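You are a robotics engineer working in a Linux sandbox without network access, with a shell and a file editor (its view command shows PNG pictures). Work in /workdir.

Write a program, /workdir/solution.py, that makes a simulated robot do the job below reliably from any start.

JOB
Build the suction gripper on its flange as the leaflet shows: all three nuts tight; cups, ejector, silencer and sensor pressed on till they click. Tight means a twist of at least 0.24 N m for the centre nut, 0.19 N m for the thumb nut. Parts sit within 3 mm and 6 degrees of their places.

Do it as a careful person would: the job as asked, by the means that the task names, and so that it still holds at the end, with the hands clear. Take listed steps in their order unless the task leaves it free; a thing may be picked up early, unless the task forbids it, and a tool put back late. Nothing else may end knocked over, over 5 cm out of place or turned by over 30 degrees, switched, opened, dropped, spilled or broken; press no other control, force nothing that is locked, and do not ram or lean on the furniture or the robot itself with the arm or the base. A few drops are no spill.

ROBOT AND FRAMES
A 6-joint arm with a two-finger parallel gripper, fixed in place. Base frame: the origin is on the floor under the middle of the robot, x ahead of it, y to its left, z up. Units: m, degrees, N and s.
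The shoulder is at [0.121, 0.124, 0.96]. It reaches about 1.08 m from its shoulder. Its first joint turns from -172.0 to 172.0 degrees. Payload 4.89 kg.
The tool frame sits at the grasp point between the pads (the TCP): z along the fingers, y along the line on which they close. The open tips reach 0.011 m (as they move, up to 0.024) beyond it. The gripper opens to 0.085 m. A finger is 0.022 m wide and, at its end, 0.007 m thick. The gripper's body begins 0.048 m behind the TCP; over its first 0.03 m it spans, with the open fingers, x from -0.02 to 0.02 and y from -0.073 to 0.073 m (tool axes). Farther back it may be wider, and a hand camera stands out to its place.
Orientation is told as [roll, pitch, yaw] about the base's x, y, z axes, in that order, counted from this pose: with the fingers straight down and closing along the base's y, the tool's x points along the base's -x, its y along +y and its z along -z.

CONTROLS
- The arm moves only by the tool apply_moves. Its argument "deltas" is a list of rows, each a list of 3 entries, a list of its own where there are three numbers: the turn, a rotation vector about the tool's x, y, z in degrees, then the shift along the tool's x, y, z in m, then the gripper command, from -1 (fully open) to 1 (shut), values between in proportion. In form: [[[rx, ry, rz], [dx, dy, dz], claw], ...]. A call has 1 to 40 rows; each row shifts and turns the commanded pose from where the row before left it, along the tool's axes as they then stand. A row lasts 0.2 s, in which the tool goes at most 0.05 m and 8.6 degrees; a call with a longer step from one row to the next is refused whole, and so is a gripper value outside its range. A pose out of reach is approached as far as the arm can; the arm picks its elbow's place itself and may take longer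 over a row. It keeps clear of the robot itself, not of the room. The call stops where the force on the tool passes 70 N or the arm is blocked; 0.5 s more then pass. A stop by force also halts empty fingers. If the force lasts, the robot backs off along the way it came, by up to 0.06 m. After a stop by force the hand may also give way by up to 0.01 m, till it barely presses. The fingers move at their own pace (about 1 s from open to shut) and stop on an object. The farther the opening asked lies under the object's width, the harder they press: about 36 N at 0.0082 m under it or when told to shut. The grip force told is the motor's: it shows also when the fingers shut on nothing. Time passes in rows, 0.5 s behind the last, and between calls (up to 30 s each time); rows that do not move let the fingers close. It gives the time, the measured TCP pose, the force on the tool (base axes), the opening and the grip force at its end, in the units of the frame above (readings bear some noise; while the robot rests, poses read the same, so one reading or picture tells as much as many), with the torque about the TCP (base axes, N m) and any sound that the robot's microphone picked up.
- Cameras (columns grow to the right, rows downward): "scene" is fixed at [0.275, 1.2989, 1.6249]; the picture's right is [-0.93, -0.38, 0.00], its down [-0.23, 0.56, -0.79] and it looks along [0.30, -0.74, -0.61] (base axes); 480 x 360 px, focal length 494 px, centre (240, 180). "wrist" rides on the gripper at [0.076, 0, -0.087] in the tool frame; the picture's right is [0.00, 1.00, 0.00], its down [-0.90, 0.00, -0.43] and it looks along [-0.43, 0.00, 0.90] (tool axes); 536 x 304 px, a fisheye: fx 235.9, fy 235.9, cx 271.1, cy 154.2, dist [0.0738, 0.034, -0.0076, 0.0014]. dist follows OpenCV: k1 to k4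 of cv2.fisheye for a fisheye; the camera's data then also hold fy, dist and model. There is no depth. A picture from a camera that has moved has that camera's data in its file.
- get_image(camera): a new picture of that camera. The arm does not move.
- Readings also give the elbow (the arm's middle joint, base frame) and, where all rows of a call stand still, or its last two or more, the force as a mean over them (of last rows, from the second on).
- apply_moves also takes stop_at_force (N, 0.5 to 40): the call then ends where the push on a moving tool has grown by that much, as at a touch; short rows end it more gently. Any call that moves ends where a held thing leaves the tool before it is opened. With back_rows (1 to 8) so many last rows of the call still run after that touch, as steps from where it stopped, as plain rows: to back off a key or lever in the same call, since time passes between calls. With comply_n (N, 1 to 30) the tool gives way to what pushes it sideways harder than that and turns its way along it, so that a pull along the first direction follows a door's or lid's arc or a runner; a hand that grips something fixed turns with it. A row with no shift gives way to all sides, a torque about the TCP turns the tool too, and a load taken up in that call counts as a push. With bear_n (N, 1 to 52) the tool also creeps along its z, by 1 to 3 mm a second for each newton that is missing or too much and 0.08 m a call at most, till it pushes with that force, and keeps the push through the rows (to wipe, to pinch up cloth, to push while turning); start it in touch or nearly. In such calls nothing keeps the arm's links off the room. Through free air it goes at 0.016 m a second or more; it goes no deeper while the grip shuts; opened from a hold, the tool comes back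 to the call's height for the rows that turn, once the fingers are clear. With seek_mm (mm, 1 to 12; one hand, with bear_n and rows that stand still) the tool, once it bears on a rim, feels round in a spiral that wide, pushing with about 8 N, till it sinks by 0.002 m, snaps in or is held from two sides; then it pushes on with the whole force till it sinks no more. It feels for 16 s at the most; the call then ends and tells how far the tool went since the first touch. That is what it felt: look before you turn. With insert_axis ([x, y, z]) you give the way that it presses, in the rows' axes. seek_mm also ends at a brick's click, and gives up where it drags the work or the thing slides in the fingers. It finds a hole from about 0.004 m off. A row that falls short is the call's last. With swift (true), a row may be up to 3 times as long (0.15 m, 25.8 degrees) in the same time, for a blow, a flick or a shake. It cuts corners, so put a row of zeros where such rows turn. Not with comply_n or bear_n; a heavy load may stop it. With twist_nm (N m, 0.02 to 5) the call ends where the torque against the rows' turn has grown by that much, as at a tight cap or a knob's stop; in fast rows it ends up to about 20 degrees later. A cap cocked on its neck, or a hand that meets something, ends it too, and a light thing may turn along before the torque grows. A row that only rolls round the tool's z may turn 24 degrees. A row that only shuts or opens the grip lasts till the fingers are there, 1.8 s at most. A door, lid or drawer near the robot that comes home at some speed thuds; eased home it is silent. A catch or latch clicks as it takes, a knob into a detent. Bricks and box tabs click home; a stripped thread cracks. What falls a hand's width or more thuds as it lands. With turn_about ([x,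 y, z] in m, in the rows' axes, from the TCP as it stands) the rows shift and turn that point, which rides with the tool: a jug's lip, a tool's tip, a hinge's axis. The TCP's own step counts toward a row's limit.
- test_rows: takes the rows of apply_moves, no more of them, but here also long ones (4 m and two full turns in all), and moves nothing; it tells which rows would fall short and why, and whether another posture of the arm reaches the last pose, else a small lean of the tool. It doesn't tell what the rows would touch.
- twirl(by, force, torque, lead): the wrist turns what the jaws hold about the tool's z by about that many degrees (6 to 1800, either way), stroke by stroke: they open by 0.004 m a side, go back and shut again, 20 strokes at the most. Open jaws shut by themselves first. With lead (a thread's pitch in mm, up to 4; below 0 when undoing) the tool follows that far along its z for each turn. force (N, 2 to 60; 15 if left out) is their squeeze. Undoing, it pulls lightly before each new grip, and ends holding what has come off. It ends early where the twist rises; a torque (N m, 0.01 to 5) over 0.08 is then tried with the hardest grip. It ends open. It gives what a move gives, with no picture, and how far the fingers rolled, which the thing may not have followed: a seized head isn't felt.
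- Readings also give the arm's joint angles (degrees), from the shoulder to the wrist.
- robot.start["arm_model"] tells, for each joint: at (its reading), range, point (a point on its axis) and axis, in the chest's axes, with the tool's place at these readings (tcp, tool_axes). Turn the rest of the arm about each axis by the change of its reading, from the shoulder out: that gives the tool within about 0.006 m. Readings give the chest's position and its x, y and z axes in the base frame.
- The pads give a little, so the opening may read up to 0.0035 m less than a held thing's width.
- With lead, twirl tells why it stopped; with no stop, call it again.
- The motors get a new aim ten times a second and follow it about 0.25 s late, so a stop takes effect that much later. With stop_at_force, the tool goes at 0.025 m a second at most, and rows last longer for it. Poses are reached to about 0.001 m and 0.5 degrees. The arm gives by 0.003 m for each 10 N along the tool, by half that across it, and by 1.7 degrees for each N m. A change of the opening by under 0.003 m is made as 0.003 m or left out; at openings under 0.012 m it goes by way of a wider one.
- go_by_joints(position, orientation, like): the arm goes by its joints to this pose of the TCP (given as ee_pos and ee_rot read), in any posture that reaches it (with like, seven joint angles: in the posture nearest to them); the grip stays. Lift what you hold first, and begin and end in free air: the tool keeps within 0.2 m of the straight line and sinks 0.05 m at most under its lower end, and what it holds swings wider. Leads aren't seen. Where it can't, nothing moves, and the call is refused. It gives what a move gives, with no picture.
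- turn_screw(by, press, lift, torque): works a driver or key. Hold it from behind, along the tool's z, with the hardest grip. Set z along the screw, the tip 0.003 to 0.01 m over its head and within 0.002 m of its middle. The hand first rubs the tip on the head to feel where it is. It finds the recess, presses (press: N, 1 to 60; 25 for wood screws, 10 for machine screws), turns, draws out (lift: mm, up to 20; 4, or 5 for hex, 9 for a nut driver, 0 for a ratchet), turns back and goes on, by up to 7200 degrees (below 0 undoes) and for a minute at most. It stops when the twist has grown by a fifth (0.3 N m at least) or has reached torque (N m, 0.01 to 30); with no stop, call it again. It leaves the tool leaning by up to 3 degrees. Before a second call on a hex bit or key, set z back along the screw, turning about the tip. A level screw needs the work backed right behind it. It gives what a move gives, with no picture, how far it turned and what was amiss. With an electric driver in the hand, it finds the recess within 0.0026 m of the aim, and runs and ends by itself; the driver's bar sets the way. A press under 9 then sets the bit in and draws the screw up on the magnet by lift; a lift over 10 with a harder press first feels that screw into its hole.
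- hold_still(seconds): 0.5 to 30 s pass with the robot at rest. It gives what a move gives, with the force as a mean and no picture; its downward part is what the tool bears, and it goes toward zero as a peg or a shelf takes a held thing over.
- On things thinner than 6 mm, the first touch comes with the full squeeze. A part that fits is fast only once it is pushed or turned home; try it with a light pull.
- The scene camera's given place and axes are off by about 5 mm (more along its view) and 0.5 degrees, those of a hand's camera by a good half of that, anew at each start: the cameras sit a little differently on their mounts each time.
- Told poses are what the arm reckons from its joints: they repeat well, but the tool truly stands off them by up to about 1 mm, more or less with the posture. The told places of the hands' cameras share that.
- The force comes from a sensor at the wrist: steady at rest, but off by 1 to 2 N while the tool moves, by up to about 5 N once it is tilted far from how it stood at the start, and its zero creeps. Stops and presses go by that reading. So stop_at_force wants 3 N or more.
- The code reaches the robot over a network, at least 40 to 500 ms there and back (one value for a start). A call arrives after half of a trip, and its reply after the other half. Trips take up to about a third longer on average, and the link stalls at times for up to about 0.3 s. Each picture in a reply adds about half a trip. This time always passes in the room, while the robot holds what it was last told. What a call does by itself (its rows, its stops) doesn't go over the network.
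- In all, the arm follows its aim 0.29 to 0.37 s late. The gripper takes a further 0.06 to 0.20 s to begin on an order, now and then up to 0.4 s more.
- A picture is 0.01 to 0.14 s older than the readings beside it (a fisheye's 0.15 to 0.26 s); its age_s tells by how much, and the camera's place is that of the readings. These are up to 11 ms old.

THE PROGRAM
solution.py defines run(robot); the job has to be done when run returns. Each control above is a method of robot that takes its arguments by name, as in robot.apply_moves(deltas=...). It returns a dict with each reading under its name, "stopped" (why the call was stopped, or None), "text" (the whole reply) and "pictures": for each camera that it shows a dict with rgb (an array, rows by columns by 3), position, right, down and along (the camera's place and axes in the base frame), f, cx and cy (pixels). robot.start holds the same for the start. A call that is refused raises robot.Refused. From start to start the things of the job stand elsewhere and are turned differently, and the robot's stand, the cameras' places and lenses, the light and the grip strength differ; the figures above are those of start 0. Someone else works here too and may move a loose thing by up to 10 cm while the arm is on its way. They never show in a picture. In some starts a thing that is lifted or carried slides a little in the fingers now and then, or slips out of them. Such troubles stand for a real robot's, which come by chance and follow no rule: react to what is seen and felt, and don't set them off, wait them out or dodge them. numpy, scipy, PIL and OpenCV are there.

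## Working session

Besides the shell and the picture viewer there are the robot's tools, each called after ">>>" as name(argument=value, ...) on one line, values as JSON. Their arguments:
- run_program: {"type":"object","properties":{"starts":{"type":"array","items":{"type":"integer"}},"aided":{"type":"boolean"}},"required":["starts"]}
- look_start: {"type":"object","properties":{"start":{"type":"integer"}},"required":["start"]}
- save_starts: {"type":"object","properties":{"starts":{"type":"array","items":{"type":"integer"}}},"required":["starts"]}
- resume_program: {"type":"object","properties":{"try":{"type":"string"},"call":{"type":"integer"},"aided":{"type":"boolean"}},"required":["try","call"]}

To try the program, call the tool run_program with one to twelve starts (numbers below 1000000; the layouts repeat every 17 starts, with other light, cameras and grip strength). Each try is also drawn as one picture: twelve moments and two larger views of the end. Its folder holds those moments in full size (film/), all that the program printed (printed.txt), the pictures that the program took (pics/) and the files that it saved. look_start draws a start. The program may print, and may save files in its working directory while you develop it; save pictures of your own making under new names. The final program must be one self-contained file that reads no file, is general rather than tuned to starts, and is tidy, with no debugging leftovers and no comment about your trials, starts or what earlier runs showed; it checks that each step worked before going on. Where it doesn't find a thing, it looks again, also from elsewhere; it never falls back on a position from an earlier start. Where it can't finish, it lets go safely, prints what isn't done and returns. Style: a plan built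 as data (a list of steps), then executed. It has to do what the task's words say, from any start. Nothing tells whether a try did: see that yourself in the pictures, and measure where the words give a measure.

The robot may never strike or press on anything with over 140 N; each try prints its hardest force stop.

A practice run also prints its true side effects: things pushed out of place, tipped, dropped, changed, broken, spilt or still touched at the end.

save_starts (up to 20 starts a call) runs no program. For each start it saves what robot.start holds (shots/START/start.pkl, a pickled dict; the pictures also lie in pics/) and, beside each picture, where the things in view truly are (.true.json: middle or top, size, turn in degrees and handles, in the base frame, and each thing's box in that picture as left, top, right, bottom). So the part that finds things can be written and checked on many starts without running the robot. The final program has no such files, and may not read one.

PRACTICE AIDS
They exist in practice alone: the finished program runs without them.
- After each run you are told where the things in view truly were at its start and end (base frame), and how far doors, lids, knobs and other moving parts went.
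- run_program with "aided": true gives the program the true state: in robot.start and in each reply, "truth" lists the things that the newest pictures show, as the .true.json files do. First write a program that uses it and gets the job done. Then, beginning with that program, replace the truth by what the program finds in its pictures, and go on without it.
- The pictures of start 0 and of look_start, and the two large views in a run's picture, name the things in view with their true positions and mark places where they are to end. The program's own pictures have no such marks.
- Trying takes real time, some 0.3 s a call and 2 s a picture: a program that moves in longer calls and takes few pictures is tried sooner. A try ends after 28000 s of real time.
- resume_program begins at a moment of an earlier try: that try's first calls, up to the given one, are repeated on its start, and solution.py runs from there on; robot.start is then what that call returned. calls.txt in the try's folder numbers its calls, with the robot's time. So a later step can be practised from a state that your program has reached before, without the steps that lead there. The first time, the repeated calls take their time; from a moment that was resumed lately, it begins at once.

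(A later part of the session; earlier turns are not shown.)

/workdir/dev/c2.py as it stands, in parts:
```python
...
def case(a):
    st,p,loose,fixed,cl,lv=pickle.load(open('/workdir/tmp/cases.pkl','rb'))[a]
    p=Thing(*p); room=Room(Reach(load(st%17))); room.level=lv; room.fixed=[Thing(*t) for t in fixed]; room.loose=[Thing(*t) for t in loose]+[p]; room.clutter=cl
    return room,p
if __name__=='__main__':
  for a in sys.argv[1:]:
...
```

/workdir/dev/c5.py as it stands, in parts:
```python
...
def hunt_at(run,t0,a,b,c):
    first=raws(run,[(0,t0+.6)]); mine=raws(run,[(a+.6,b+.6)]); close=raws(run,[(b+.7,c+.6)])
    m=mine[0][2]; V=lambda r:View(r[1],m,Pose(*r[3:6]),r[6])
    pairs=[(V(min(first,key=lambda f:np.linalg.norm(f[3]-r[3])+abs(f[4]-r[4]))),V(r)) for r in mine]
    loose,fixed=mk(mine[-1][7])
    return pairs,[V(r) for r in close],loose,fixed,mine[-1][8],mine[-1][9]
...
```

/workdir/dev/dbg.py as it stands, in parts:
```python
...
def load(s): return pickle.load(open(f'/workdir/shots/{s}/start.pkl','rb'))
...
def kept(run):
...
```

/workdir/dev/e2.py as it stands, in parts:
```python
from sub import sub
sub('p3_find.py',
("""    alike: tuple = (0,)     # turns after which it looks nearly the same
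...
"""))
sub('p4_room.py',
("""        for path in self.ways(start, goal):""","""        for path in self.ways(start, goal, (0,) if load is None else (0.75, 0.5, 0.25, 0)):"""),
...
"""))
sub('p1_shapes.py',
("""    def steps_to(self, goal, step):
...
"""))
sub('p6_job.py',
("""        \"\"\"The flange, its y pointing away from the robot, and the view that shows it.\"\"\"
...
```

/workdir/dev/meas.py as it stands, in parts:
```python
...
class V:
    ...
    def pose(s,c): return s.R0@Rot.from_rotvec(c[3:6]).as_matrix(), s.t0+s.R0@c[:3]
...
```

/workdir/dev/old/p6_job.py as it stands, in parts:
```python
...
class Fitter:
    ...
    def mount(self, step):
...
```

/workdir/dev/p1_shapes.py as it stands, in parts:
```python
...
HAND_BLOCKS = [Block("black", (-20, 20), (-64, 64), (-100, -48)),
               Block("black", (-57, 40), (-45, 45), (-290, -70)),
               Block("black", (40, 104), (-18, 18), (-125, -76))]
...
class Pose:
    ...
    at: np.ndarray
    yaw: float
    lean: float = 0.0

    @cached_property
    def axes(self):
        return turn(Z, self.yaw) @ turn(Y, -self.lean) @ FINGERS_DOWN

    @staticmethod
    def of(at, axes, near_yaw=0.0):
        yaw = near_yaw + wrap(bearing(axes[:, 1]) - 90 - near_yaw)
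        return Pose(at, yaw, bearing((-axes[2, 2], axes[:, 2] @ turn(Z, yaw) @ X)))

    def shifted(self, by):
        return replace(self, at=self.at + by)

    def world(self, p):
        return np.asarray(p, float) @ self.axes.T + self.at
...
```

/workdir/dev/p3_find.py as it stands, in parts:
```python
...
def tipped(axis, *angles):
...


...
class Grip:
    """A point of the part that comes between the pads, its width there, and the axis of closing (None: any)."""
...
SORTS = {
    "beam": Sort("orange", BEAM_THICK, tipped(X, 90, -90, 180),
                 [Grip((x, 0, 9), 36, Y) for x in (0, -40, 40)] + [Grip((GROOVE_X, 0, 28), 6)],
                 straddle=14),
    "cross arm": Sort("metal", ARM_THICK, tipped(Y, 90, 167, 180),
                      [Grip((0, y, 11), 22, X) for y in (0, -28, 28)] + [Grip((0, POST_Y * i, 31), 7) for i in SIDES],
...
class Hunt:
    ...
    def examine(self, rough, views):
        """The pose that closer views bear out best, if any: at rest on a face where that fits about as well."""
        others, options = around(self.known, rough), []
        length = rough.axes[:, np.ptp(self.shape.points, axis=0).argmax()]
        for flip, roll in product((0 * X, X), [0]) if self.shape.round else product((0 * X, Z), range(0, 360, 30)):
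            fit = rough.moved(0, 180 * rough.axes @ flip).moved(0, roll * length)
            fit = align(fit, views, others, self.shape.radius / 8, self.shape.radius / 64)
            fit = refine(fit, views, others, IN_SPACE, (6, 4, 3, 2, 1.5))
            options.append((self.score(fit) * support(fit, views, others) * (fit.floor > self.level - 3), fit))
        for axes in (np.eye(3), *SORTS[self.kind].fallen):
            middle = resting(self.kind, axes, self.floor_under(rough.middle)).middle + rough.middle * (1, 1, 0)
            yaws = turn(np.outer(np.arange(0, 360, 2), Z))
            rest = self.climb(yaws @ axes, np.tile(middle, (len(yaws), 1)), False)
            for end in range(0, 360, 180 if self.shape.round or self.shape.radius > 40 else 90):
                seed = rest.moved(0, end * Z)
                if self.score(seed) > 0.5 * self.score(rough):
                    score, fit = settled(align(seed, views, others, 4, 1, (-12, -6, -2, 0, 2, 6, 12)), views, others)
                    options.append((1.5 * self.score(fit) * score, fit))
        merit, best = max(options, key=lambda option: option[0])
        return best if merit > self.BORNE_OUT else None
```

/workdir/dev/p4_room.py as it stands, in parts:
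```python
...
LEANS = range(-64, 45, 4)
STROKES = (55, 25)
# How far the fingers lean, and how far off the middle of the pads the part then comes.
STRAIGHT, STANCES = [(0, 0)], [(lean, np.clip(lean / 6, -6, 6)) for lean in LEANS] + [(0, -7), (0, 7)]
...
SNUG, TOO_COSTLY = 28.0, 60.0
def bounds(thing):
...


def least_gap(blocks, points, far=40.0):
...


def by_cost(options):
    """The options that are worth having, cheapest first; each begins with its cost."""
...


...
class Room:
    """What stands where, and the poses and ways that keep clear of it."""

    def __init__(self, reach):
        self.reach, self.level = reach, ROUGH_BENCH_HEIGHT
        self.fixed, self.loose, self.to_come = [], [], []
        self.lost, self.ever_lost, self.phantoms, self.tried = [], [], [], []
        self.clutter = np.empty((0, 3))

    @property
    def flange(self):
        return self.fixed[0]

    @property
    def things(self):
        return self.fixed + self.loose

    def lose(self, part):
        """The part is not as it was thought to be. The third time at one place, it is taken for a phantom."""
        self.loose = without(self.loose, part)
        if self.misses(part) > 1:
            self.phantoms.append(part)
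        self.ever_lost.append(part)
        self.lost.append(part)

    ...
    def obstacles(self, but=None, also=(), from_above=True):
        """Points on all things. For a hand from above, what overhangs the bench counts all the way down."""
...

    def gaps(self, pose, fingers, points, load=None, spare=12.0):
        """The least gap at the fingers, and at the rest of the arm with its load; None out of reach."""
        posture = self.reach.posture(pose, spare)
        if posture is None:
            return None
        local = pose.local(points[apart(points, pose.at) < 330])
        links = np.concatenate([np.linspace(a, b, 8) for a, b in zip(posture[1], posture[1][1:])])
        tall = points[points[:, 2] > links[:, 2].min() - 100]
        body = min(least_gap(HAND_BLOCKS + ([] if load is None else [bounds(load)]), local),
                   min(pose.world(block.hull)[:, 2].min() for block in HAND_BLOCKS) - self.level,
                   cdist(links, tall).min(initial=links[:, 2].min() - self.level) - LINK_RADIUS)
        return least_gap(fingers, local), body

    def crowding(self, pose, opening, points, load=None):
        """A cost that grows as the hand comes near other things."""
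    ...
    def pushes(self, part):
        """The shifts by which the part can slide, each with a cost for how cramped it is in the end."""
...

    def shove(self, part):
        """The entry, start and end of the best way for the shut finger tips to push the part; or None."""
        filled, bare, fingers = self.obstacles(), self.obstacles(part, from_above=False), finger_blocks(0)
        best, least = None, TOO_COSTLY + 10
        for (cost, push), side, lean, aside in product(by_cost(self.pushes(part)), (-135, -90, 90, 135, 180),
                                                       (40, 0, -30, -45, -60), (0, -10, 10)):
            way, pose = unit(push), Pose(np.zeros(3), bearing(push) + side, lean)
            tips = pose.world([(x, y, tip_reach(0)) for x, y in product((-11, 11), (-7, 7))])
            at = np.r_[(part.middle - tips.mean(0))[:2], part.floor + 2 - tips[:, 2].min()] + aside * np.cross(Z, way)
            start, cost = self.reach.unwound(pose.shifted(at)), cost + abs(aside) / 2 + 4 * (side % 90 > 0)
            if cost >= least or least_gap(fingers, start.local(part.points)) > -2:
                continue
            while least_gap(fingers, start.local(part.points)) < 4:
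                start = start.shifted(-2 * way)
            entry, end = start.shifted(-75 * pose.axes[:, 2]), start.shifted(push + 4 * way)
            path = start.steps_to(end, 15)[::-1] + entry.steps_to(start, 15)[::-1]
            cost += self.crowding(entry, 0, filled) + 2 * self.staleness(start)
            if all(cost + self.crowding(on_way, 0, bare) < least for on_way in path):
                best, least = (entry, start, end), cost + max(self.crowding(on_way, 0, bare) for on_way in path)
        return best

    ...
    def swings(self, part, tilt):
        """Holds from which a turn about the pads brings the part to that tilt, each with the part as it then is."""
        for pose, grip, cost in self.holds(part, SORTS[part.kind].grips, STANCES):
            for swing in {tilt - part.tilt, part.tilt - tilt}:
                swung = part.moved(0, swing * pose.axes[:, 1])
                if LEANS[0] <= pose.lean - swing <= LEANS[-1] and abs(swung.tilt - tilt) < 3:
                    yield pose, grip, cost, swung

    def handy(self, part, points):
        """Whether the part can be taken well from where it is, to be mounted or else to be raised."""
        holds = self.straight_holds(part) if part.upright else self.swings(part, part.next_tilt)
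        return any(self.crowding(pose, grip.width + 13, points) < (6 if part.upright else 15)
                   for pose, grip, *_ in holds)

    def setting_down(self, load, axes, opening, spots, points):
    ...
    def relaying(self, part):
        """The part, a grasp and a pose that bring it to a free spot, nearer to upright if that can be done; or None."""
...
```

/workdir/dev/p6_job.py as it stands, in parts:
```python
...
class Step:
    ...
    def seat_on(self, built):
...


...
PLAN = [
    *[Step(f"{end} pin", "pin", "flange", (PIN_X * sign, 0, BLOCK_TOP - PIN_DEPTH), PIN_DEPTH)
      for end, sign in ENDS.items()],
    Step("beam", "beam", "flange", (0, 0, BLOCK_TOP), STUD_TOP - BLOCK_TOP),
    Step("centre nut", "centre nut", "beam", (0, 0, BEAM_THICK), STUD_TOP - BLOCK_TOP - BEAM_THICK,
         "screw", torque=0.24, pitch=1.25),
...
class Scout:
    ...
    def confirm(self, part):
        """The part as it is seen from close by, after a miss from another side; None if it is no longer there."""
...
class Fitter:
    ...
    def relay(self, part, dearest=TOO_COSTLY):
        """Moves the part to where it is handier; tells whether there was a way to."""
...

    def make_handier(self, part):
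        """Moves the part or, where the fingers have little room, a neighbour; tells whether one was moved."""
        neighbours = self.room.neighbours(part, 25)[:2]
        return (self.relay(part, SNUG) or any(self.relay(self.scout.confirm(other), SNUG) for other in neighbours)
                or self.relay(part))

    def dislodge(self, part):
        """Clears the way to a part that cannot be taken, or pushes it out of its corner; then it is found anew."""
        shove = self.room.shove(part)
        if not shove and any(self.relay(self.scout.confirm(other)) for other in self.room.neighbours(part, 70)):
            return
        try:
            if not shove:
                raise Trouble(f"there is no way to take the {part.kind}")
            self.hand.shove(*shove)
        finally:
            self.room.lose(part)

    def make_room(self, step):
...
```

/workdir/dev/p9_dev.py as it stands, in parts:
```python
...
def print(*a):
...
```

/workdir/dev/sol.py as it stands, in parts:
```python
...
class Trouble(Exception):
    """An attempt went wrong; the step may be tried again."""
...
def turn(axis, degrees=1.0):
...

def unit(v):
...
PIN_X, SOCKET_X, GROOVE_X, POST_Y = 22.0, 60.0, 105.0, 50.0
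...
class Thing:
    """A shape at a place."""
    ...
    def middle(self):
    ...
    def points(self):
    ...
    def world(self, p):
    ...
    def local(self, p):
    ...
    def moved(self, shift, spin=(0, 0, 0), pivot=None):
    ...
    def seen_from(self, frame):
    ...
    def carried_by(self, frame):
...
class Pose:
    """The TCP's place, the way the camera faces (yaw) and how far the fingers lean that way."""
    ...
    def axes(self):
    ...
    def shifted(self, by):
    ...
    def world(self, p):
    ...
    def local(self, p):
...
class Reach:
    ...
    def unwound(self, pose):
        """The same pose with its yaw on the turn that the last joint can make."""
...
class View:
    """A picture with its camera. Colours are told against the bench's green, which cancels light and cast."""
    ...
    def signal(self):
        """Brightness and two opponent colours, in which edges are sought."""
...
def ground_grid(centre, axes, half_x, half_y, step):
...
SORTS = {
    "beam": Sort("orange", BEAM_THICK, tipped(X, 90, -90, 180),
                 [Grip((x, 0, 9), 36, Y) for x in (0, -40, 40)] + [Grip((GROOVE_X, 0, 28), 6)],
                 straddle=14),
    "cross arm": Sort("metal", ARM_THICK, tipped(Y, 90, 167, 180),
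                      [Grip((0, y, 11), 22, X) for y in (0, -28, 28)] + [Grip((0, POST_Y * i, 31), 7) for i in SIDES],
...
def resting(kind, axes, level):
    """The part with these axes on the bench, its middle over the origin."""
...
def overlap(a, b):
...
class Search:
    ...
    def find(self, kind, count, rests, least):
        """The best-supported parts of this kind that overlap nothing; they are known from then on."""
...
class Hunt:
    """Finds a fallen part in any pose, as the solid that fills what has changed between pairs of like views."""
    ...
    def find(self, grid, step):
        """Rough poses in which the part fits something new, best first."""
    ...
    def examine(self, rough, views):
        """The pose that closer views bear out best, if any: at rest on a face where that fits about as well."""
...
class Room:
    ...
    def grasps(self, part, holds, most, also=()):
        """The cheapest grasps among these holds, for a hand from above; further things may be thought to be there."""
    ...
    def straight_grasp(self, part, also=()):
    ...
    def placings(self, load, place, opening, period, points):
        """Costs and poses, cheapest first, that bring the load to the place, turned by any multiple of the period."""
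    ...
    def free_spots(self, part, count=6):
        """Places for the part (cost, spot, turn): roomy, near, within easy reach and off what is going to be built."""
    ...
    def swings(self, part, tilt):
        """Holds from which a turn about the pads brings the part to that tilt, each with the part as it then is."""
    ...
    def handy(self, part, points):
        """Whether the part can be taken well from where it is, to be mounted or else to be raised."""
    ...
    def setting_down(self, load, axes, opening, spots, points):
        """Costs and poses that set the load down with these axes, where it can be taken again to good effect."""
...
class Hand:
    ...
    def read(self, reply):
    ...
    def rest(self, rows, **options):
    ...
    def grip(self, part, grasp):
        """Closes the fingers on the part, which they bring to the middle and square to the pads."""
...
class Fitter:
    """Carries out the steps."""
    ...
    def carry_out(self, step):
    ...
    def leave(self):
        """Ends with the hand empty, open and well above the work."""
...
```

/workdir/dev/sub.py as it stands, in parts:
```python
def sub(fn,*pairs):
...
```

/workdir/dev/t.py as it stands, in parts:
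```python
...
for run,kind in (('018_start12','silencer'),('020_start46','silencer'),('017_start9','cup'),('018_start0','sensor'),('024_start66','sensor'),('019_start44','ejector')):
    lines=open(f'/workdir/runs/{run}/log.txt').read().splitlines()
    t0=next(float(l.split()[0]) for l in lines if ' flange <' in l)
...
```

View /workdir/tmp/a.png

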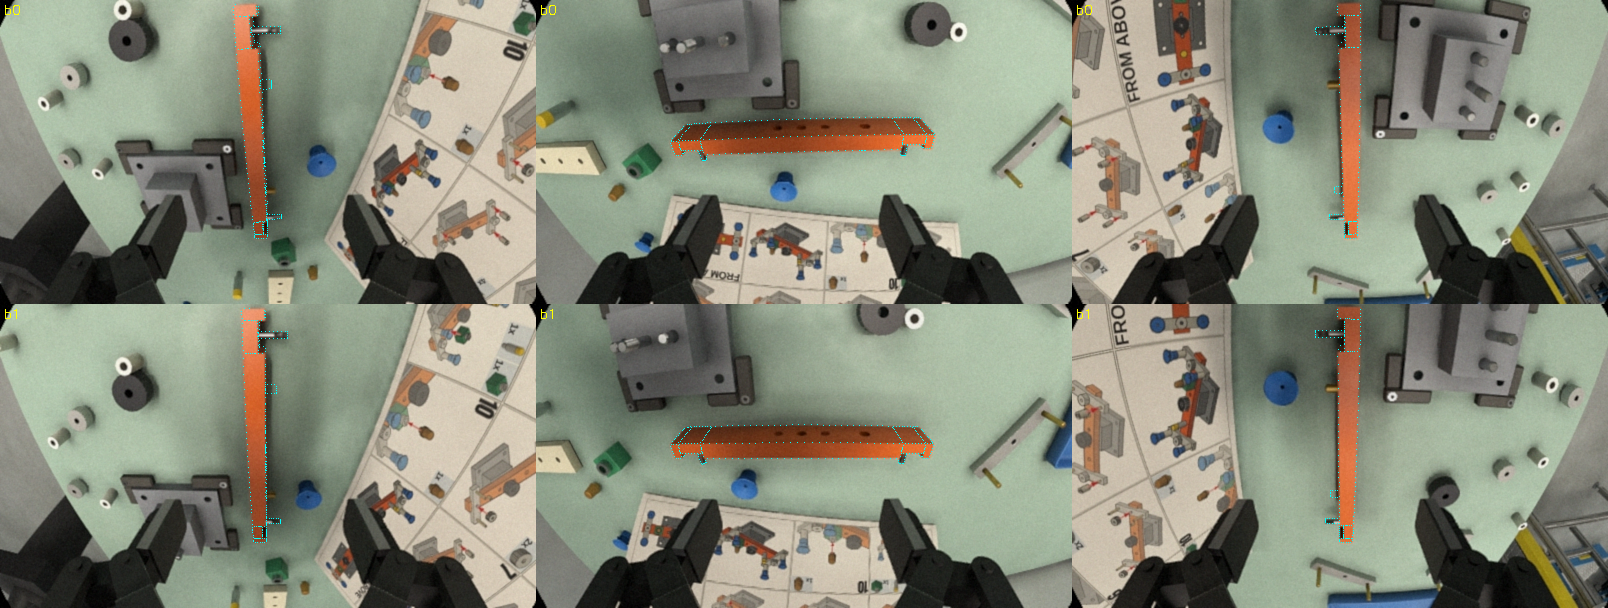

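```bash
cd /workdir/dev; cat sub.py; cat > e1.py <<'E'
from sub import sub
sub('p3_find.py',
 ('''                 [Grip((x, 0, 9), 36, Y) for x in (0, -40, 40)] + [Grip((GROOVE_X, 0, 28), 6)],
                 straddle=14),''',
  '''                 [Grip((x, 0, 9), 36, Y) for x in (0, -40, 40)] + [Grip((x, 0, 8), 16, Z) for x in (0, -35, 35)],
                 straddle=14),'''),
 ('''tipped(X, 90, -90, 180),''','''tipped(X, 90, -90, 131, -131),'''),
 ('''seed = rest.moved(0, end * Z)
''','''seed = rest.moved(0, end * Z, rest.points.mean(0))
'''))
sub('p4_room.py',
 ('''STROKES = (55, 25)
''','''STROKES, ROLLING_STROKE, ROLLING_HEIGHT = (55, 25), 45.0, 27.0
'''),
 ('''    def shove(self, part):
        """The entry, start and end of the best way for the shut finger tips to push the part; or None."""
''','''    def rolls(self, part, points):
        """The push at its upper edge that rolls a fallen beam back onto its foot, where there is room for that."""
        push, plan = -ROLLING_STROKE * unit(part.axes[:, 2] * (1, 1, 0)), KDTree(points[:, :2])
        if part.kind == "beam" and part.tilt > 80 and all(plan.query((part.points + share * push)[:, :2])[0].min() > 5
                                                          for share in (0.4, 0.7, 1)):
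            yield 0, push

    def shove(self, part, pushes, height=2.0):
        """The entry, start and end of the best way for the shut finger tips to give one of these pushes; or None."""
'''),
 ('''product(by_cost(self.pushes(part)), (-135, -90, 90, 135, 180),
''','''product(by_cost(pushes), (-135, -90, 90, 135, 180),
'''),
 ('''            at = np.r_[(part.middle - tips.mean(0))[:2], part.floor + 2 - tips[:, 2].min()] + aside * np.cross(Z, way)
            start, cost = self.reach.unwound(pose.shifted(at)), cost + abs(aside) / 2 + 4 * (side % 90 > 0)
''','''            at = np.r_[(part.points.mean(0) - tips.mean(0))[:2], part.floor + height - tips[:, 2].min()]
            start = self.reach.unwound(pose.shifted(at + aside * np.cross(Z, way)))
            cost += abs(aside) / 2 + 4 * (side % 90 > 0)
'''),
 ('''        return any(self.crowding(pose, grip.width + 13, points) < (6 if part.upright else 15)
                   for pose, grip, *_ in holds)
''','''        return any(self.rolls(part, points)) or any(
            self.crowding(pose, grip.width + 13, points) < (6 if part.upright else 15) for pose, grip, *_ in holds)
'''))
sub('p6_job.py',
 ('''    def make_handier(self, part):
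        """Moves the part or, where the fingers have little room, a neighbour; tells whether one was moved."""
        neighbours = self.room.neighbours(part, 25)[:2]
        return (self.relay(part, SNUG) or any(self.relay(self.scout.confirm(other), SNUG) for other in neighbours)
                or self.relay(part))

    def dislodge(self, part):
        """Clears the way to a part that cannot be taken, or pushes it out of its corner; then it is found anew."""
        shove = self.room.shove(part)
        if not shove and any(self.relay(self.scout.confirm(other)) for other in self.room.neighbours(part, 70)):
            return
        try:
            if not shove:
                raise Trouble(f"there is no way to take the {part.kind}")
            self.hand.shove(*shove)
        finally:
            self.room.lose(part)
''','''    def push(self, part, *how):
        """Pushes the part, which then has to be found anew; tells whether there was a way to."""
        shove = self.room.shove(part, *how)
        if shove:
            try:
                self.hand.shove(*shove)
            finally:
                self.room.lose(part)
        return bool(shove)

    def make_handier(self, part):
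        """Moves the part or, where the fingers have little room, a neighbour; tells whether one was moved."""
        room = self.room
        return (self.push(part, room.rolls(part, room.obstacles(part)), ROLLING_HEIGHT) or self.relay(part, SNUG)
                or any(self.relay(self.scout.confirm(other), SNUG) for other in room.neighbours(part, 25)[:2])
                or self.relay(part))

    def dislodge(self, part):
        """Pushes a part that cannot be taken out of its corner, or else clears the way to it."""
        room = self.room
        if not (self.push(part, room.pushes(part))
                or any(self.relay(self.scout.confirm(other)) for other in room.neighbours(part, 70))):
            room.lose(part)
            raise Trouble(f"there is no way to take the {part.kind}")
'''))
E
python e1.py; cat > c6.py <<'E'
from c2 import *
for a in sys.argv[1:]:
    room,p=case(a); F=room.flange
    seats={"flange":F}
    for s in PLAN: seats[s.title]=s.seat_on(seats)
    room.to_come=[seats[s.title] for s in PLAN]
    print(a,'roll',room.shove(p,room.rolls(p,room.obstacles(p)),ROLLING_HEIGHT))
    t=time.time(); w=room.relaying(p); print(w and (w[1].grip.centre,round(w[1].cost),w[1].pose,w[2]),time.time()-t)
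    if w:
        q=p.seen_from(w[1].pose).carried_by(w[2]); room.loose[-1]=q; print(q.middle,q.tilt,q.axes.round(2))
        print(room.shove(q,room.rolls(q,room.obstacles(q)),ROLLING_HEIGHT))
E
python c6.py b0 b1
```

```text
def sub(fn,*pairs):
    s=open(fn).read()
    for a,b in pairs:
        assert s.count(a)>=1,(fn,a)
        s=s.replace(a,b)
    open(fn,'w').write(s)
b0 roll None
((0, 0, 8), 18, Pose(at=array([676.03370349, 413.85381908, 777.62642097]), yaw=np.float64(91.33118158022776), lean=0), Pose(at=array([544.84939275, 114.31029648, 777.62642097]), yaw=np.float64(-58.668818419772265), lean=-2.0960728828188165e-31)) 3.5377464294433594
[533.73546466 115.73966783 758.41063368] 90 [[ 0.52  0.   -0.85]
 [-0.85  0.   -0.52]
 [-0.    1.    0.  ]]
(Pose(at=array([560.16261945,  30.3594941 , 826.48159628]), yaw=np.float64(-58.66881841977226), lean=-60), Pose(at=array([526.38866471,  85.83985082, 788.98159628]), yaw=np.float64(-58.66881841977226), lean=-60), Pose(at=array([568.24328726, 111.31906925, 788.98159628]), yaw=np.float64(-58.66881841977226), lean=-60))
b1 roll None
((0, 0, 8), 17, Pose(at=array([687.4106637 , 456.31652677, 777.62642097]), yaw=np.float64(89.66292072599676), lean=0), Pose(at=array([544.80306939, 113.98734775, 777.62642097]), yaw=np.float64(-60.33707927400326), lean=1.7068170137654524e-31)) 3.2676408290863037
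[533.73546466 115.73966783 758.41063368] 90 [[ 0.49  0.   -0.87]
 [-0.87  0.   -0.49]
 [ 0.    1.    0.  ]]
(Pose(at=array([557.66578511,  29.62632195, 826.48159628]), yaw=np.float64(-60.337079274003244), lean=-60), Pose(at=array([525.52131938,  86.06640808, 788.98159628]), yaw=np.float64(-60.337079274003244), lean=-60), Pose(at=array([568.09996597, 110.31633291, 788.98159628]), yaw=np.float64(-60.337079274003244), lean=-60))
```

```bash
cd /workdir/dev; python - <<'E'
from sub import sub
sub('p4_room.py',("cost += abs(aside) / 2 + 4 * (side % 90 > 0)","cost += abs(aside) / 2 + abs(lean) / 30 + 4 * (side % 90 > 0)"))
E
cat > f4.py <<'E'


def run(robot):
    import pickle
    name, st = "025_start77", 77
    first = pickle.load(open(f"/workdir/shots/{st % 17}/start.pkl", "rb"))
    for k in ("arm_model", "chest position"):
        robot.start.setdefault(k, first[k])
    t0 = next(float(l.split()[0]) for l in open(f"/workdir/runs/{name}/log.txt") if " flange <" in l)
    f = open(f"/workdir/runs/{name}/kept.pkl", "rb"); L = []
    while True:
        r = pickle.load(f)
        if r[0] <= t0 + 0.6: L.append(r)
        if r[0] > robot.start["time_s"]: break
    fitter = Fitter(robot, PLAN); room, hand, scout = fitter.room, fitter.hand, fitter.scout
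    t, p, m, at, yaw, lean, op, (loose, fixed), room.clutter, room.level = r
    hand.mount[:] = m
    scout.first_views = [View(l[1], hand.mount, Pose(*l[3:6]), l[6]) for l in L]
    room.loose, room.fixed = [Thing(*x) for x in loose], [Thing(*x) for x in fixed]
    fitter.built = {"flange": room.flange, **{s.title: x for s, x in zip(PLAN, room.fixed[3:])}}
    seats = {"flange": room.flange}
    for s in PLAN: seats[s.title] = s.seat_on(seats)
    room.to_come = [seats[s.title] for s in PLAN]
    todo = [s for s in PLAN if s.title not in fitter.built]
    scout.wanted = Counter(s.kind for s in todo)
    room.lost = [Thing("beam", np.array([587., 339, 760]))]
    del L
    global ATTEMPTS
    ATTEMPTS = 2
    try:
        fitter.carry_out(todo[0])
        print("done")
    except GiveUp as e:
        print(e)
    fitter.leave()
E
cat mk.sh; sh mk.sh f4.py; awk '$2>520 && $2<540' ../runs/025_start77/calls.txt | cut -c1-100
```

```text
cd /workdir/dev
if [ "$1" = final ]; then cat p[0-8]_*.py > ../solution.py; else cat p[0-9]_*.py $1 > ../solution.py; fi
python -c "import ast;ast.parse(open('/workdir/solution.py').read())"
234 520.4 s apply_moves
235 524.8 s apply_moves
236 529.3 s apply_moves
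237 531.0 s apply_moves
238 532.9 s apply_moves
239 536.9 s apply_moves
240 538.2 s apply_moves
241 538.6 s get_image
```

>>> resume_program(try="025_start77", call=238)

```text
start 77: the program ran to its end; ended at 929 s after 137 calls; force stops 0; side effects: none; picture: runs/026_start77/film.png
truly, at the start (base frame, m): dowel pin middle [0.782, -0.026, 0.754], turned -170.0 degrees; dowel pin middle [0.544, -0.051, 0.754], turned -101.0 degrees; gripper beam middle [0.717, 0.479, 0.757], turned -92.0 degrees; cross arm middle [0.519, 0.664, 0.762], turned -13.0 degrees; spacer sleeve middle [0.451, 0.465, 0.752], turned -7.0 degrees; spacer sleeve middle [0.575, 0.532, 0.752], turned 20.0 degrees; cross arm middle [0.691, 0.705, 0.762], turned 55.0 degrees; spacer sleeve middle [0.486, 0.372, 0.752], turned 10.0 degrees; spacer sleeve middle [0.422, 0.582, 0.752], turned -155.0 degrees; centre nut middle [0.636, 0.504, 0.751], turned -31.0 degrees; thumb nut middle [0.433, 0.384, 0.748], turned 153.0 degrees; suction cup middle [0.651, 0.437, 0.753], turned -46.0 degrees; suction cup middle [0.429, 0.144, 0.753], turned 120.0 degrees; thumb nut middle [0.494, 0.486, 0.748], turned -96.0 degrees; suction cup middle [0.491, -0.045, 0.753], turned 142.0 degrees; suction cup middle [0.877, 0.14, 0.753], turned -9.0 degrees
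truly, at the end (base frame, m): gripper beam middle [0.584, 0.335, 0.801], turned -90.0 degrees; cross arm middle [0.519, 0.664, 0.762], turned -13.0 degrees; spacer sleeve middle [0.451, 0.465, 0.752], turned -7.0 degrees; spacer sleeve middle [0.575, 0.537, 0.752], turned 19.0 degrees; cross arm middle [0.691, 0.705, 0.762], turned 55.0 degrees; spacer sleeve middle [0.486, 0.372, 0.752], turned 10.0 degrees; spacer sleeve middle [0.422, 0.582, 0.752], turned -155.0 degrees; centre nut middle [0.573, 0.512, 0.751], turned -18.0 degrees; thumb nut middle [0.433, 0.384, 0.748], turned 153.0 degrees; suction cup middle [0.744, 0.386, 0.753], turned 32.0 degrees; suction cup middle [0.429, 0.144, 0.753], turned 120.0 degrees; thumb nut middle [0.494, 0.486, 0.748], turned -96.0 degrees; suction cup middle [0.491, -0.045, 0.753], turned 142.0 degrees; suction cup middle [0.877, 0.14, 0.753], turned -9.0 degrees; vacuum ejector middle [0.712, 0.216, 0.757], turned -67.0 degrees; part sensor middle [0.636, 0.127, 0.765], turned 131.0 degrees
beam: the beam slipped out of the fingers
done
```

```bash
cd /workdir; cat runs/026_start77/log.txt | cut -c1-170
```

```text
533 STEP beam
533   HUNT beam [587.,339.,740.4] 200 200
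576   rough [673.2,405.8,755.5] 109 0.49 [672.9,406.2,755.5] 109 0.49
611   examined [685.,407.2,758.4] 90
639   grip beam <G L0 c18> w 16.00 off [-0.3,0.1,0.5]
641     stopped stopped in row 3: the held thing left the tool; the commanded pose is now the measured one
641   LOSE <beam [668.,406.7,817.9] t90>
641 PRINT beam: the beam slipped out of the fingers
641   RECOVER None
645   HUNT beam [684.7,407.2,740.4] 200 200
688   rough [686.6,407.1,760.2] 76 0.51 [669.1,406.,756.] 107 0.50
722   examined [682.2,407.8,758.4] 90
751   grip beam <G L0 c19> w 16.00 off [-0.,0.2,0.9]
752   set_down beam <P [544.8,114.3,777.6] y-59 L0>
771   confirm beam <beam [546.6,124.6,759.1] t90> [-1.8,0.7,0.] 0.59
771   SHOVE <P [519.2,107.,866.5] y-59 L0> <P [519.2,107.,791.5] y-59 L0> <P [561.1,132.4,791.5] y-59 L0>
791   LOSE <beam [546.6,124.6,759.1] t90>
791   HUNT beam [532.3,115.9,740.4] 200 200
824   rough [561.4,132.6,758.6] 3 0.44 [561.6,132.,758.4] 2 0.44
859   examined [560.7,133.4,757.2] 0
888   grip beam <G L0 c1> w 35.90 off [-0.2,-0.1,0.6]
906     seek [0.1,-1.,-16.1] w 35.90 F [0.3,0.,-2.9]  stopped in row 3: it sank and 
906   lowered [0.6,-1.7,0.3] w 35.90
917   feel beam 0.13 
922   measure beam [-0.8,0.2,0.] 0.01
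922 PRINT done
922   RECOVER None
929 END rss 419
```

```bash
cd /workdir/dev; cat > mc2.py <<'E'
from c2 import *
import multiprocessing as mp
CASES=[(k,i) for k in SORTS for i in range(len(SORTS[k].fallen))]
def one(j):
    rng=np.random.default_rng(j); kind,i=CASES[j%len(CASES)]
    room,p=case('b0'); F=room.flange
    seats={"flange":F}
    for s in PLAN: seats[s.title]=s.seat_on(seats)
    room.to_come=[seats[s.title] for s in PLAN]
    n=[s.kind for s in PLAN].index(kind); room.fixed=room.fixed[:3]+room.to_come[:n]
    gone=[s.kind for s in PLAN[:n+1]]; room.loose=[q for q in room.loose if q.kind not in gone]
    while True:
        ax=turn(Z,rng.uniform(0,360))@SORTS[kind].fallen[i]
        at=F.world((rng.uniform(-200,200),rng.uniform(-130,130),0))
        p=resting(kind,ax,room.level).moved(at*(1,1,0))
        if not any(overlap(p,o) or overlap(o,p) for o in room.things) and cdist(p.points,room.obstacles(from_above=False)).min()>2: break
    where=F.local(p.middle)[:2].round(); story=[p.tilt]; t=time.time()
    for move in range(5):
        room.loose.append(p)
        if p.tilt<3 and room.straight_grasp(p): story.append('OK'); break
        pushes=list(room.rolls(p,room.obstacles(p)))
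        if room.shove(p,pushes,ROLLING_HEIGHT):
            q=resting(kind,turn(Z,p.yaw),room.level).moved(p.middle*(1,1,0)+pushes[0][1]*.75); story.append('roll')
        else:
            w=room.relaying(p)
            if w:
                q=w[0].seen_from(w[1].pose).carried_by(w[2]); story.append(f'relay{w[1].cost:.0f}->{q.tilt}')
            else:
                s=room.shove(p,room.pushes(p))
                if not s: story.append('STUCK'); break
                q=p.moved((s[2].at-s[1].at)*.9); story.append('shove')
        room.loose.remove(p); p=q
    return kind,where,story,round(time.time()-t)
if __name__=='__main__':
    with mp.Pool(2) as P:
        for r in P.imap(one,range(int(sys.argv[1])*len(CASES),int(sys.argv[2])*len(CASES))): print(*r,flush=True)
E
timeout 560 python mc2.py 0 3
```

```text
beam [156. 113.] [90, 'relay19->90', 'roll', 'OK'] 4
beam [101.  10.] [90, 'relay16->90', 'roll', 'OK'] 4
beam [156.  72.] [131, 'shove', 'shove', 'shove', 'shove', 'shove'] 55
beam [ 151. -103.] [131, 'shove', 'shove', 'shove', 'shove', 'shove'] 31
cross arm [-130.   97.] [90, 'relay23->0', 'OK'] 3
```

```bash
cd /workdir/dev; cat > t1.py <<'E'
import faulthandler; faulthandler.dump_traceback_later(25,exit=True)
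from mc2 import *
print(CASES[5]); print(one(5))
E
python t1.py 2>&1 | tail -12
```

```text
Timeout (0:00:25)!
Thread 0x00007fdf1d362780 (most recent call first):
  File "/workdir/dev/sol.py", line 34 in turn
  File "/workdir/dev/sol.py", line 350 in axes
  <invalid frame>
```

```bash
cd /workdir/dev; cat > t1.py <<'E'
import signal,traceback
def h(*a): traceback.print_stack(a[1]); raise SystemExit
signal.signal(signal.SIGALRM,h); signal.alarm(30)
from mc2 import *
print(CASES[5]); print(one(5))
E
python t1.py 2>&1 | tail -22 | cut -c1-150
```

```text
    return sorted((option for option in options if option[0] < TOO_COSTLY), key=lambda option: option[0])
  File "/workdir/dev/sol.py", line 1109, in <genexpr>
    return sorted((option for option in options if option[0] < TOO_COSTLY), key=lambda option: option[0])
  File "/workdir/dev/sol.py", line 1416, in setting_down
    if self.handy(load.carried_by(pose), points):
  File "/workdir/dev/sol.py", line 1408, in handy
    return any(self.rolls(part, points)) or any(
  File "/workdir/dev/sol.py", line 1409, in <genexpr>
    self.crowding(pose, grip.width + 13, points) < (6 if part.upright else 15) for pose, grip, *_ in holds)
  File "/workdir/dev/sol.py", line 1399, in swings
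    for pose, grip, cost in self.holds(part, SORTS[part.kind].grips, STANCES):
  File "/workdir/dev/sol.py", line 1289, in holds
    and (not rank or least_gap(finger_blocks(grip.width + 7), pose.local(points)) > 2)):
  File "/workdir/dev/sol.py", line 1104, in least_gap
    return min(far, *(block.distance(near).min() for block in blocks)) if len(near) else far
  File "/workdir/dev/sol.py", line 1104, in <genexpr>
    return min(far, *(block.distance(near).min() for block in blocks)) if len(near) else far
  File "/workdir/dev/sol.py", line 150, in distance
    return np.linalg.norm(np.maximum(beyond, 0), axis=-1) + np.minimum(beyond.max(-1), 0)
    return umr_maximum(a, axis, None, out, keepdims, initial, where)
('cross arm', 1)
```

```bash
cd /workdir/dev; python - <<'E'
from sub import sub
sub('p3_find.py',("tipped(Y, 90, 167, 180)","tipped(Y, 90, 103)"))
E
(timeout 570 python mc2.py 0 2 > /tmp/m_a.txt &  timeout 570 python mc2.py 2 4 > /tmp/m_b.txt; wait); sort /tmp/m_a.txt /tmp/m_b.txt
```

```text
beam [ 143. -108.] [90, 'relay17->90', 'roll', 'OK'] 3
beam [ 151. -103.] [131, 'shove', 'relay25->131', 'roll', 'OK'] 13
beam [ 160. -105.] [131, 'roll', 'OK'] 0
beam [-116.   92.] [90, 'relay16->90', 'roll', 'OK'] 4
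beam [-128.   94.] [131, 'relay22->131', 'roll', 'OK'] 3
beam [-195.   85.] [131, 'roll', 'OK'] 1
beam [101.  10.] [90, 'relay16->90', 'roll', 'OK'] 4
beam [114. -97.] [90, 'relay17->90', 'roll', 'OK'] 4
beam [117.   8.] [131, 'relay24->131', 'roll', 'OK'] 3
beam [137. -12.] [90, 'relay16->90', 'roll', 'OK'] 5
beam [156.  72.] [131, 'relay24->131', 'roll', 'OK'] 3
beam [156. 113.] [90, 'relay19->90', 'roll', 'OK'] 4
beam [166. -29.] [90, 'relay17->90', 'roll', 'OK'] 3
beam [182. -23.] [131, 'relay22->131', 'roll', 'OK'] 3
beam [197. -79.] [90, 'relay16->90', 'roll', 'OK'] 4
beam [86. 61.] [131, 'shove', 'relay24->131', 'roll', 'OK'] 12
centre nut [  62. -126.] [180, 'relay14->90', 'relay15->0', 'OK'] 3
centre nut [ -78. -125.] [90, 'relay14->0', 'OK'] 1
centre nut [ 96. -11.] [180, 'shove', 'relay35->180', 'relay14->90', 'relay16->0', 'OK'] 41
centre nut [-179.   91.] [90, 'relay0->90', 'relay15->0', 'OK'] 3
centre nut [-74. -98.] [90, 'relay16->0', 'OK'] 1
centre nut [115.  54.] [90, 'shove', 'relay30->0', 'OK'] 8
centre nut [154.  69.] [180, 'relay15->90', 'relay15->0', 'OK'] 5
centre nut [159.  72.] [180, 'relay15->90', 'relay14->0', 'OK'] 4
cross arm [ 174. -108.] [90, 'relay22->0', 'OK'] 2
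cross arm [-130.   97.] [90, 'relay23->0', 'OK'] 3
cross arm [-135.   65.] [103, 'relay16->103', 'relay34->0', 'OK'] 6
cross arm [-149.    4.] [90, 'shove', 'relay20->0', 'OK'] 14
cross arm [-200.  -74.] [90, 'relay18->90', 'relay22->0', 'OK'] 5
cross arm [101.  -9.] [103, 'shove', 'relay23->103', 'relay40->0', 'OK'] 56
cross arm [123.   4.] [103, 'relay34->103', 'relay28->0', 'OK'] 6
cross arm [125.  13.] [103, 'shove', 'relay22->103', 'relay28->0', 'OK'] 29
cup [   7. -109.] [180, 'relay14->90', 'relay14->0', 'OK'] 4
cup [ 75. 123.] [78, 'relay16->0', 'OK'] 2
cup [ 88. -44.] [78, 'shove', 'shove', 'shove', 'shove', 'shove'] 110
cup [-103. -117.] [180, 'relay14->90', 'relay14->0', 'OK'] 5
cup [-139.   43.] [180, 'relay17->90', 'relay16->0', 'OK'] 12
cup [-141.  111.] [78, 'relay2->78', 'relay14->1', 'OK'] 3
cup [179. -81.] [180, 'relay14->90', 'relay14->0', 'OK'] 4
cup [191.  75.] [78, 'relay15->0', 'OK'] 2
ejector [ -28. -106.] [180, 'relay14->90', 'relay15->0', 'OK'] 4
ejector [ 86. 108.] [180, 'relay20->90', 'relay17->0', 'OK'] 4
ejector [-112. -122.] [90, 'relay20->0', 'OK'] 2
ejector [-117.   85.] [90, 'relay31->90', 'relay16->0', 'OK'] 4
ejector [-118. -118.] [90, 'relay15->0', 'OK'] 2
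ejector [-148. -125.] [90, 'relay15->0', 'OK'] 1
ejector [-173.   45.] [90, 'relay14->90', 'relay18->0', 'OK'] 3
ejector [-194.  -67.] [90, 'relay12->90', 'relay18->0', 'OK'] 3
ejector [-197.  -70.] [180, 'relay15->90', 'relay14->0', 'OK'] 3
ejector [114. -74.] [180, 'relay19->90', 'relay17->0', 'OK'] 4
ejector [133.  12.] [90, 'relay17->0', 'OK'] 1
ejector [195. -47.] [90, 'relay2->90', 'relay16->0', 'OK'] 2
pin [107. -97.] [90, 'relay16->0', 'OK'] 2
pin [184.  72.] [90, 'relay0->90', 'relay16->0', 'OK'] 4
pin [195.  50.] [90, 'relay16->90', 'relay17->0', 'OK'] 3
pin [99. 73.] [90, 'relay16->0', 'OK'] 2
sensor [  99. -113.] [180, 'relay14->90', 'relay16->0', 'OK'] 12
sensor [-161. -130.] [180, 'relay14->90', 'relay14->0', 'OK'] 7
sensor [-164.  -33.] [180, 'relay15->90', 'relay14->0', 'OK'] 11
sensor [-193.  125.] [180, 'relay15->90', 'relay14->0', 'OK'] 5
sensor [142.  81.] [90, 'relay16->0', 'OK'] 2
sensor [148. -73.] [90, 'relay16->0', 'OK'] 2
sensor [149. -67.] [90, 'relay45->90', 'relay21->0', 'OK'] 3
sensor [194.  47.] [90, 'relay15->0', 'OK'] 2
silencer [  65. -112.] [180, 'relay12->180', 'relay0->180', 'relay0->180', 'relay0->180', 'relay0->180'] 48
silencer [ -28. -106.] [180, 'relay0->180', 'relay0->180', 'relay0->180', 'relay0->180', 'relay0->180'] 47
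silencer [-171.  110.] [180, 'relay15->90', 'relay16->0', 'OK'] 6
silencer [-42. -89.] [97, 'relay42->97', 'relay15->0', 'OK'] 4
silencer [126. -40.] [97, 'relay19->0', 'OK'] 2
silencer [152. -67.] [180, 'relay14->90', 'relay14->0', 'OK'] 12
silencer [166.   5.] [97, 'relay17->97', 'relay15->0', 'OK'] 4
silencer [73.  3.] [97, 'STUCK'] 15
sleeve [ 77. 115.] [90, 'relay7->90', 'relay14->0', 'OK'] 7
sleeve [109.  44.] [90, 'relay60->0', 'OK'] 3
sleeve [142. -73.] [90, 'relay15->0', 'OK'] 3
sleeve [170. -59.] [90, 'relay35->0', 'OK'] 4
thumb nut [ 130. -100.] [90, 'relay14->0', 'OK'] 2
thumb nut [ 16. -95.] [180, 'relay14->90', 'relay16->0', 'OK'] 6
thumb nut [ 87. -57.] [180, 'relay53->90', 'relay16->0', 'OK'] 9
thumb nut [-100.   57.] [90, 'relay28->90', 'relay14->0', 'OK'] 2
thumb nut [-115.  107.] [180, 'relay15->90', 'relay15->0', 'OK'] 6
thumb nut [-136.   15.] [90, 'shove', 'relay13->90', 'relay14->0', 'OK'] 7
thumb nut [-189. -116.] [180, 'relay14->90', 'relay15->0', 'OK'] 3
thumb nut [-193. -120.] [90, 'relay15->0', 'OK'] 1
```

```bash
cd /workdir/dev; cat > t2.py <<'E'
from c2 import *
room,p=case('b0'); F=room.flange; kind='silencer'
seats={"flange":F}
for s in PLAN: seats[s.title]=s.seat_on(seats)
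room.to_come=[seats[s.title] for s in PLAN]
n=[s.kind for s in PLAN].index(kind); room.fixed=room.fixed[:3]+room.to_come[:n]; room.loose=[]
p=resting(kind,turn(Y,180),room.level).moved(F.world((-28,-106,0))*(1,1,0))
for it in range(2):
    room.loose=[p]; spots,points=room.free_spots(p),room.obstacles(p)
    print(p.middle,[(round(c),s[:2].round()) for c,s,_ in spots])
    sw={pose:(g,c,t) for pose,g,c,t in room.swings(p,90)}
    G=room.grasps(p,[(pose,g,c) for pose,(g,c,_) in sw.items()],8)
    for g in G:
        load=p.seen_from(g.pose); ax=sw[g.pose][2].axes
        c,spot,spin=spots[0]; place=resting(kind,ax,room.level).moved(spot); pl=room.placings(load,place,g.opening,15,points)
        print(round(g.cost,1),round(g.pose.yaw),g.pose.lean,g.pose.at[2].round(1),len(list(room.setting_down(load,ax,g.opening,spots,points))),len(pl),pl and (pl[0][1].lean,pl[0][1].at[2],load.carried_by(pl[0][1]).tilt,room.handy(load.carried_by(pl[0][1]),points)))
    w=room.relaying(p); p=w[0].seen_from(w[1].pose).carried_by(w[2])
E
python t2.py
```

```text
[477.66652737 363.72409128 752.71063368] [(1, array([464., 346.])), (2, array([434., 416.])), (2, array([434., 276.])), (3, array([434., 496.])), (5, array([434., 196.])), (5, array([484., 546.]))]
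13.5 27 28 772.1 0 0 []
13.7 12 28 772.1 0 0 []
13.7 42 28 772.1 0 0 []
13.9 -3 28 772.1 0 0 []
13.9 57 28 772.1 0 0 []
14.1 -18 28 772.1 0 0 []
14.1 72 28 772.1 0 0 []
14.3 -33 28 772.1 0 0 []
[463.67153158 345.72020023 752.71063368] [(0, array([464., 346.])), (2, array([434., 276.])), (3, array([434., 416.])), (4, array([434., 496.])), (4, array([434., 196.])), (5, array([484., 546.]))]
13.5 26 28 772.1 0 0 []
13.7 11 28 772.1 0 0 []
13.7 41 28 772.1 0 0 []
13.9 -4 28 772.1 0 0 []
13.9 56 28 772.1 0 0 []
14.1 -19 28 772.1 0 0 []
14.1 71 28 772.1 0 0 []
14.3 -34 28 772.1 0 0 []
```

```bash
cd /workdir/dev; python - <<'E'
from sub import sub
sub('p4_room.py',
("""                swung = part.moved(0, swing * pose.axes[:, 1])
                if LEANS[0] <= pose.lean - swing <= LEANS[-1] and abs(swung.tilt - tilt) < 3:
                    yield pose, grip, cost, swung
""","""                after = replace(pose, lean=pose.lean - swing)
                swung = part.seen_from(pose).carried_by(after)
                if (LEANS[0] <= after.lean <= LEANS[-1] and abs(swung.tilt - tilt) < 3
                        and after.lowest > swung.floor + 3):
                    yield pose, grip, cost, swung
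"""),
("""        body = min(least_gap(HAND_BLOCKS + ([] if load is None else [bounds(load)]), local),
                   min(pose.world(block.hull)[:, 2].min() for block in HAND_BLOCKS) - self.level,
""","""        body = min(least_gap(HAND_BLOCKS + ([] if load is None else [bounds(load)]), local), pose.lowest - self.level,
"""))
sub('p1_shapes.py',
("""    @staticmethod
    def of(at, axes""","""    @property
    def lowest(self):
        \"\"\"The height of the lowest point of the hand's body.\"\"\"
        return min(self.world(block.hull)[:, 2].min() for block in HAND_BLOCKS)

    @staticmethod
    def of(at, axes"""))
E
python t2.py; (timeout 570 python mc2.py 0 2 > /tmp/m_a.txt &  timeout 570 python mc2.py 2 4 > /tmp/m_b.txt; wait); sort /tmp/m_a.txt /tmp/m_b.txt | grep -v "'OK'"; cat /tmp/m_[ab].txt | wc -l; grep silencer /tmp/m_[ab].txt
```

```text
[477.66652737 363.72409128 752.71063368] [(1, array([464., 346.])), (2, array([434., 416.])), (2, array([434., 276.])), (3, array([434., 496.])), (5, array([434., 196.])), (5, array([484., 546.]))]
14.5 57 32 772.1 6 3 (-58.00000000000001, np.float64(754.9947493251251), 90, True)
14.6 72 32 772.1 6 3 (-58.00000000000001, np.float64(754.9842487849456), 90, True)
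14.8 27 32 772.1 6 3 (-58.00000000000001, np.float64(755.0122674685011), 90, True)
15.0 12 32 772.1 6 3 (-58.00000000000001, np.float64(755.0192828020157), 90, True)
15.0 42 32 772.1 6 3 (-58.00000000000001, np.float64(755.0040892896778), 90, True)
15.1 72 36 772.0 6 3 (-53.99999999999999, np.float64(755.7613548085722), 90, True)
15.2 -3 32 772.1 6 3 (-58.00000000000002, np.float64(755.0251343813027), 90, True)
15.4 -18 32 772.1 6 3 (-58.00000000000001, np.float64(755.0298214482208), 90, True)
[463.67153158 345.72020023 749.36833451] [(0, array([464., 346.])), (2, array([434., 276.])), (3, array([434., 416.])), (4, array([434., 496.])), (4, array([434., 196.])), (5, array([484., 546.]))]
0.8 102 0 768.5 6 21 (-2.063067576673145e-15, np.float64(768.5209463892226), 90, True)
1.2 -78 0 768.5 6 21 (5.5467768622028195e-15, np.float64(768.5209463892226), 90, False)
10.8 102 0 768.5 6 21 (8.094325271954193e-16, np.float64(768.5209463892226), 90, True)
11.1 -78 0 768.5 6 21 (5.5467768622028195e-15, np.float64(768.5209463892226), 90, False)
11.2 -78 0 768.5 6 20 (5.5467768622028195e-15, np.float64(768.5209463892226), 90, False)
11.3 102 0 768.5 6 20 (-2.063067576673145e-15, np.float64(768.5209463892226), 90, True)
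11.3 102 -4 768.5 6 21 (-4.0000000000000036, np.float64(768.5207959051182), 90, True)
11.6 -78 -4 768.5 6 21 (-4.0, np.float64(768.5207959051182), 90, False)
cup [ 88. -44.] [78, 'shove', 'shove', 'shove', 'shove', 'shove'] 111
silencer [73.  3.] [97, 'STUCK'] 16
84
/tmp/m_a.txt:silencer [126. -40.] [97, 'relay19->0', 'OK'] 2
/tmp/m_a.txt:silencer [ -28. -106.] [180, 'relay14->90', 'relay22->0', 'OK'] 5
/tmp/m_a.txt:silencer [73.  3.] [97, 'STUCK'] 16
/tmp/m_a.txt:silencer [  65. -112.] [180, 'relay15->90', 'relay16->0', 'OK'] 7
/tmp/m_b.txt:silencer [-42. -89.] [97, 'relay42->97', 'relay17->0', 'OK'] 5
/tmp/m_b.txt:silencer [152. -67.] [180, 'relay14->90', 'relay16->0', 'OK'] 10
/tmp/m_b.txt:silencer [166.   5.] [97, 'relay17->97', 'relay15->0', 'OK'] 4
/tmp/m_b.txt:silencer [-171.  110.] [180, 'relay15->90', 'relay17->0', 'OK'] 4
```

```bash
cd /workdir/dev; cat > t3.py <<'E'
from c5 import *
import re
run='025_start77'; lines=open(f'/workdir/runs/{run}/log.txt').read().splitlines()
J=[]
for i,l in enumerate(lines):
    m=re.match(r'(\d+)\s+HUNT beam \[(.*)\] 200',l)
    if m and 'rough' in lines[i+1] and 'examined' in lines[i+2]:
        J.append((float(m[1]),float(lines[i+1].split()[0]),float(lines[i+2].split()[0]),eval(m[2]),lines[i+2]))
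print(len(J))
for a,b,c,cen,l in J[int(sys.argv[1])::4][:7]:
    pairs,close,loose,fixed,cl,lv=hunt_at(run,79,a,b,c)
    h=Hunt('beam',pairs,fixed,loose,lv); ps=h.find(ground_grid(np.array(cen),fixed[0].axes,200,200,3.5),3.5); p=h.examine(ps[0],close[:3])
    print(l,'|',p and (p.middle.round(),p.tilt,p.axes[:,2].round(1),p.axes[:,0].round(1)),flush=True)
E
(timeout 570 python t3.py 0 > /tmp/m_a.txt &  timeout 570 python t3.py 2 > /tmp/m_b.txt; wait); cat /tmp/m_[ab].txt
```

```text
47
614   examined [684.9,407.1,758.4] 90 | (array([685., 407., 758.]), 90, array([1., 0., 0.]), array([-0.,  1.,  0.]))
1130   examined [696.1,449.3,758.4] 90 | (array([696., 449., 758.]), 90, array([ 1., -0.,  0.]), array([0., 1., 0.]))
1726   examined [681.4,469.2,758.4] 90 | (array([699., 469., 758.]), 90, array([ 1., -0.,  0.]), array([0., 1., 0.]))
2173   examined [698.8,468.5,758.4] 90 | (array([699., 469., 758.]), 90, array([ 1., -0.,  0.]), array([-0., -1.,  0.]))
2637   examined [700.3,445.3,758.4] 90 | (array([700., 445., 759.]), 90, array([ 1., -0., -0.]), array([-0., -1., -0.]))
3302   examined [710.3,443.7,758.4] 90 | (array([710., 444., 758.]), 90, array([ 1. , -0.1,  0. ]), array([0.1, 1. , 0. ]))
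3761   examined [718.9,440.,758.6] 89 | (array([719., 440., 758.]), 90, array([ 1. , -0.1,  0. ]), array([-0.1, -1. ,  0. ]))
47
878   examined [686.3,406.8,758.4] 90 | (array([686., 407., 758.]), 90, array([1., 0., 0.]), array([-0.,  1.,  0.]))
1479   examined [699.1,447.2,758.4] 90 | (array([699., 447., 758.]), 90, array([ 1., -0.,  0.]), array([0., 1., 0.]))
1946   examined [681.4,469.1,758.4] 90 | (array([699., 468., 758.]), 90, array([ 1., -0.,  0.]), array([-0., -1.,  0.]))
2408   examined [698.,519.8,758.4] 90 | (array([698., 520., 758.]), 90, array([ 1., -0.,  0.]), array([0., 1., 0.]))
2904   examined None None | (array([704., 445., 759.]), 90, array([ 1., -0.,  0.]), array([ 0.,  1., -0.]))
3524   examined [714.1,441.8,758.4] 90 | (array([714., 442., 758.]), 90, array([ 1. , -0.1,  0. ]), array([-0.1, -1. ,  0. ]))
3990   examined [718.5,437.3,758.4] 90 | (array([736., 434., 758.]), 90, array([ 1. , -0.2,  0. ]), array([0.2, 1. , 0. ]))
```

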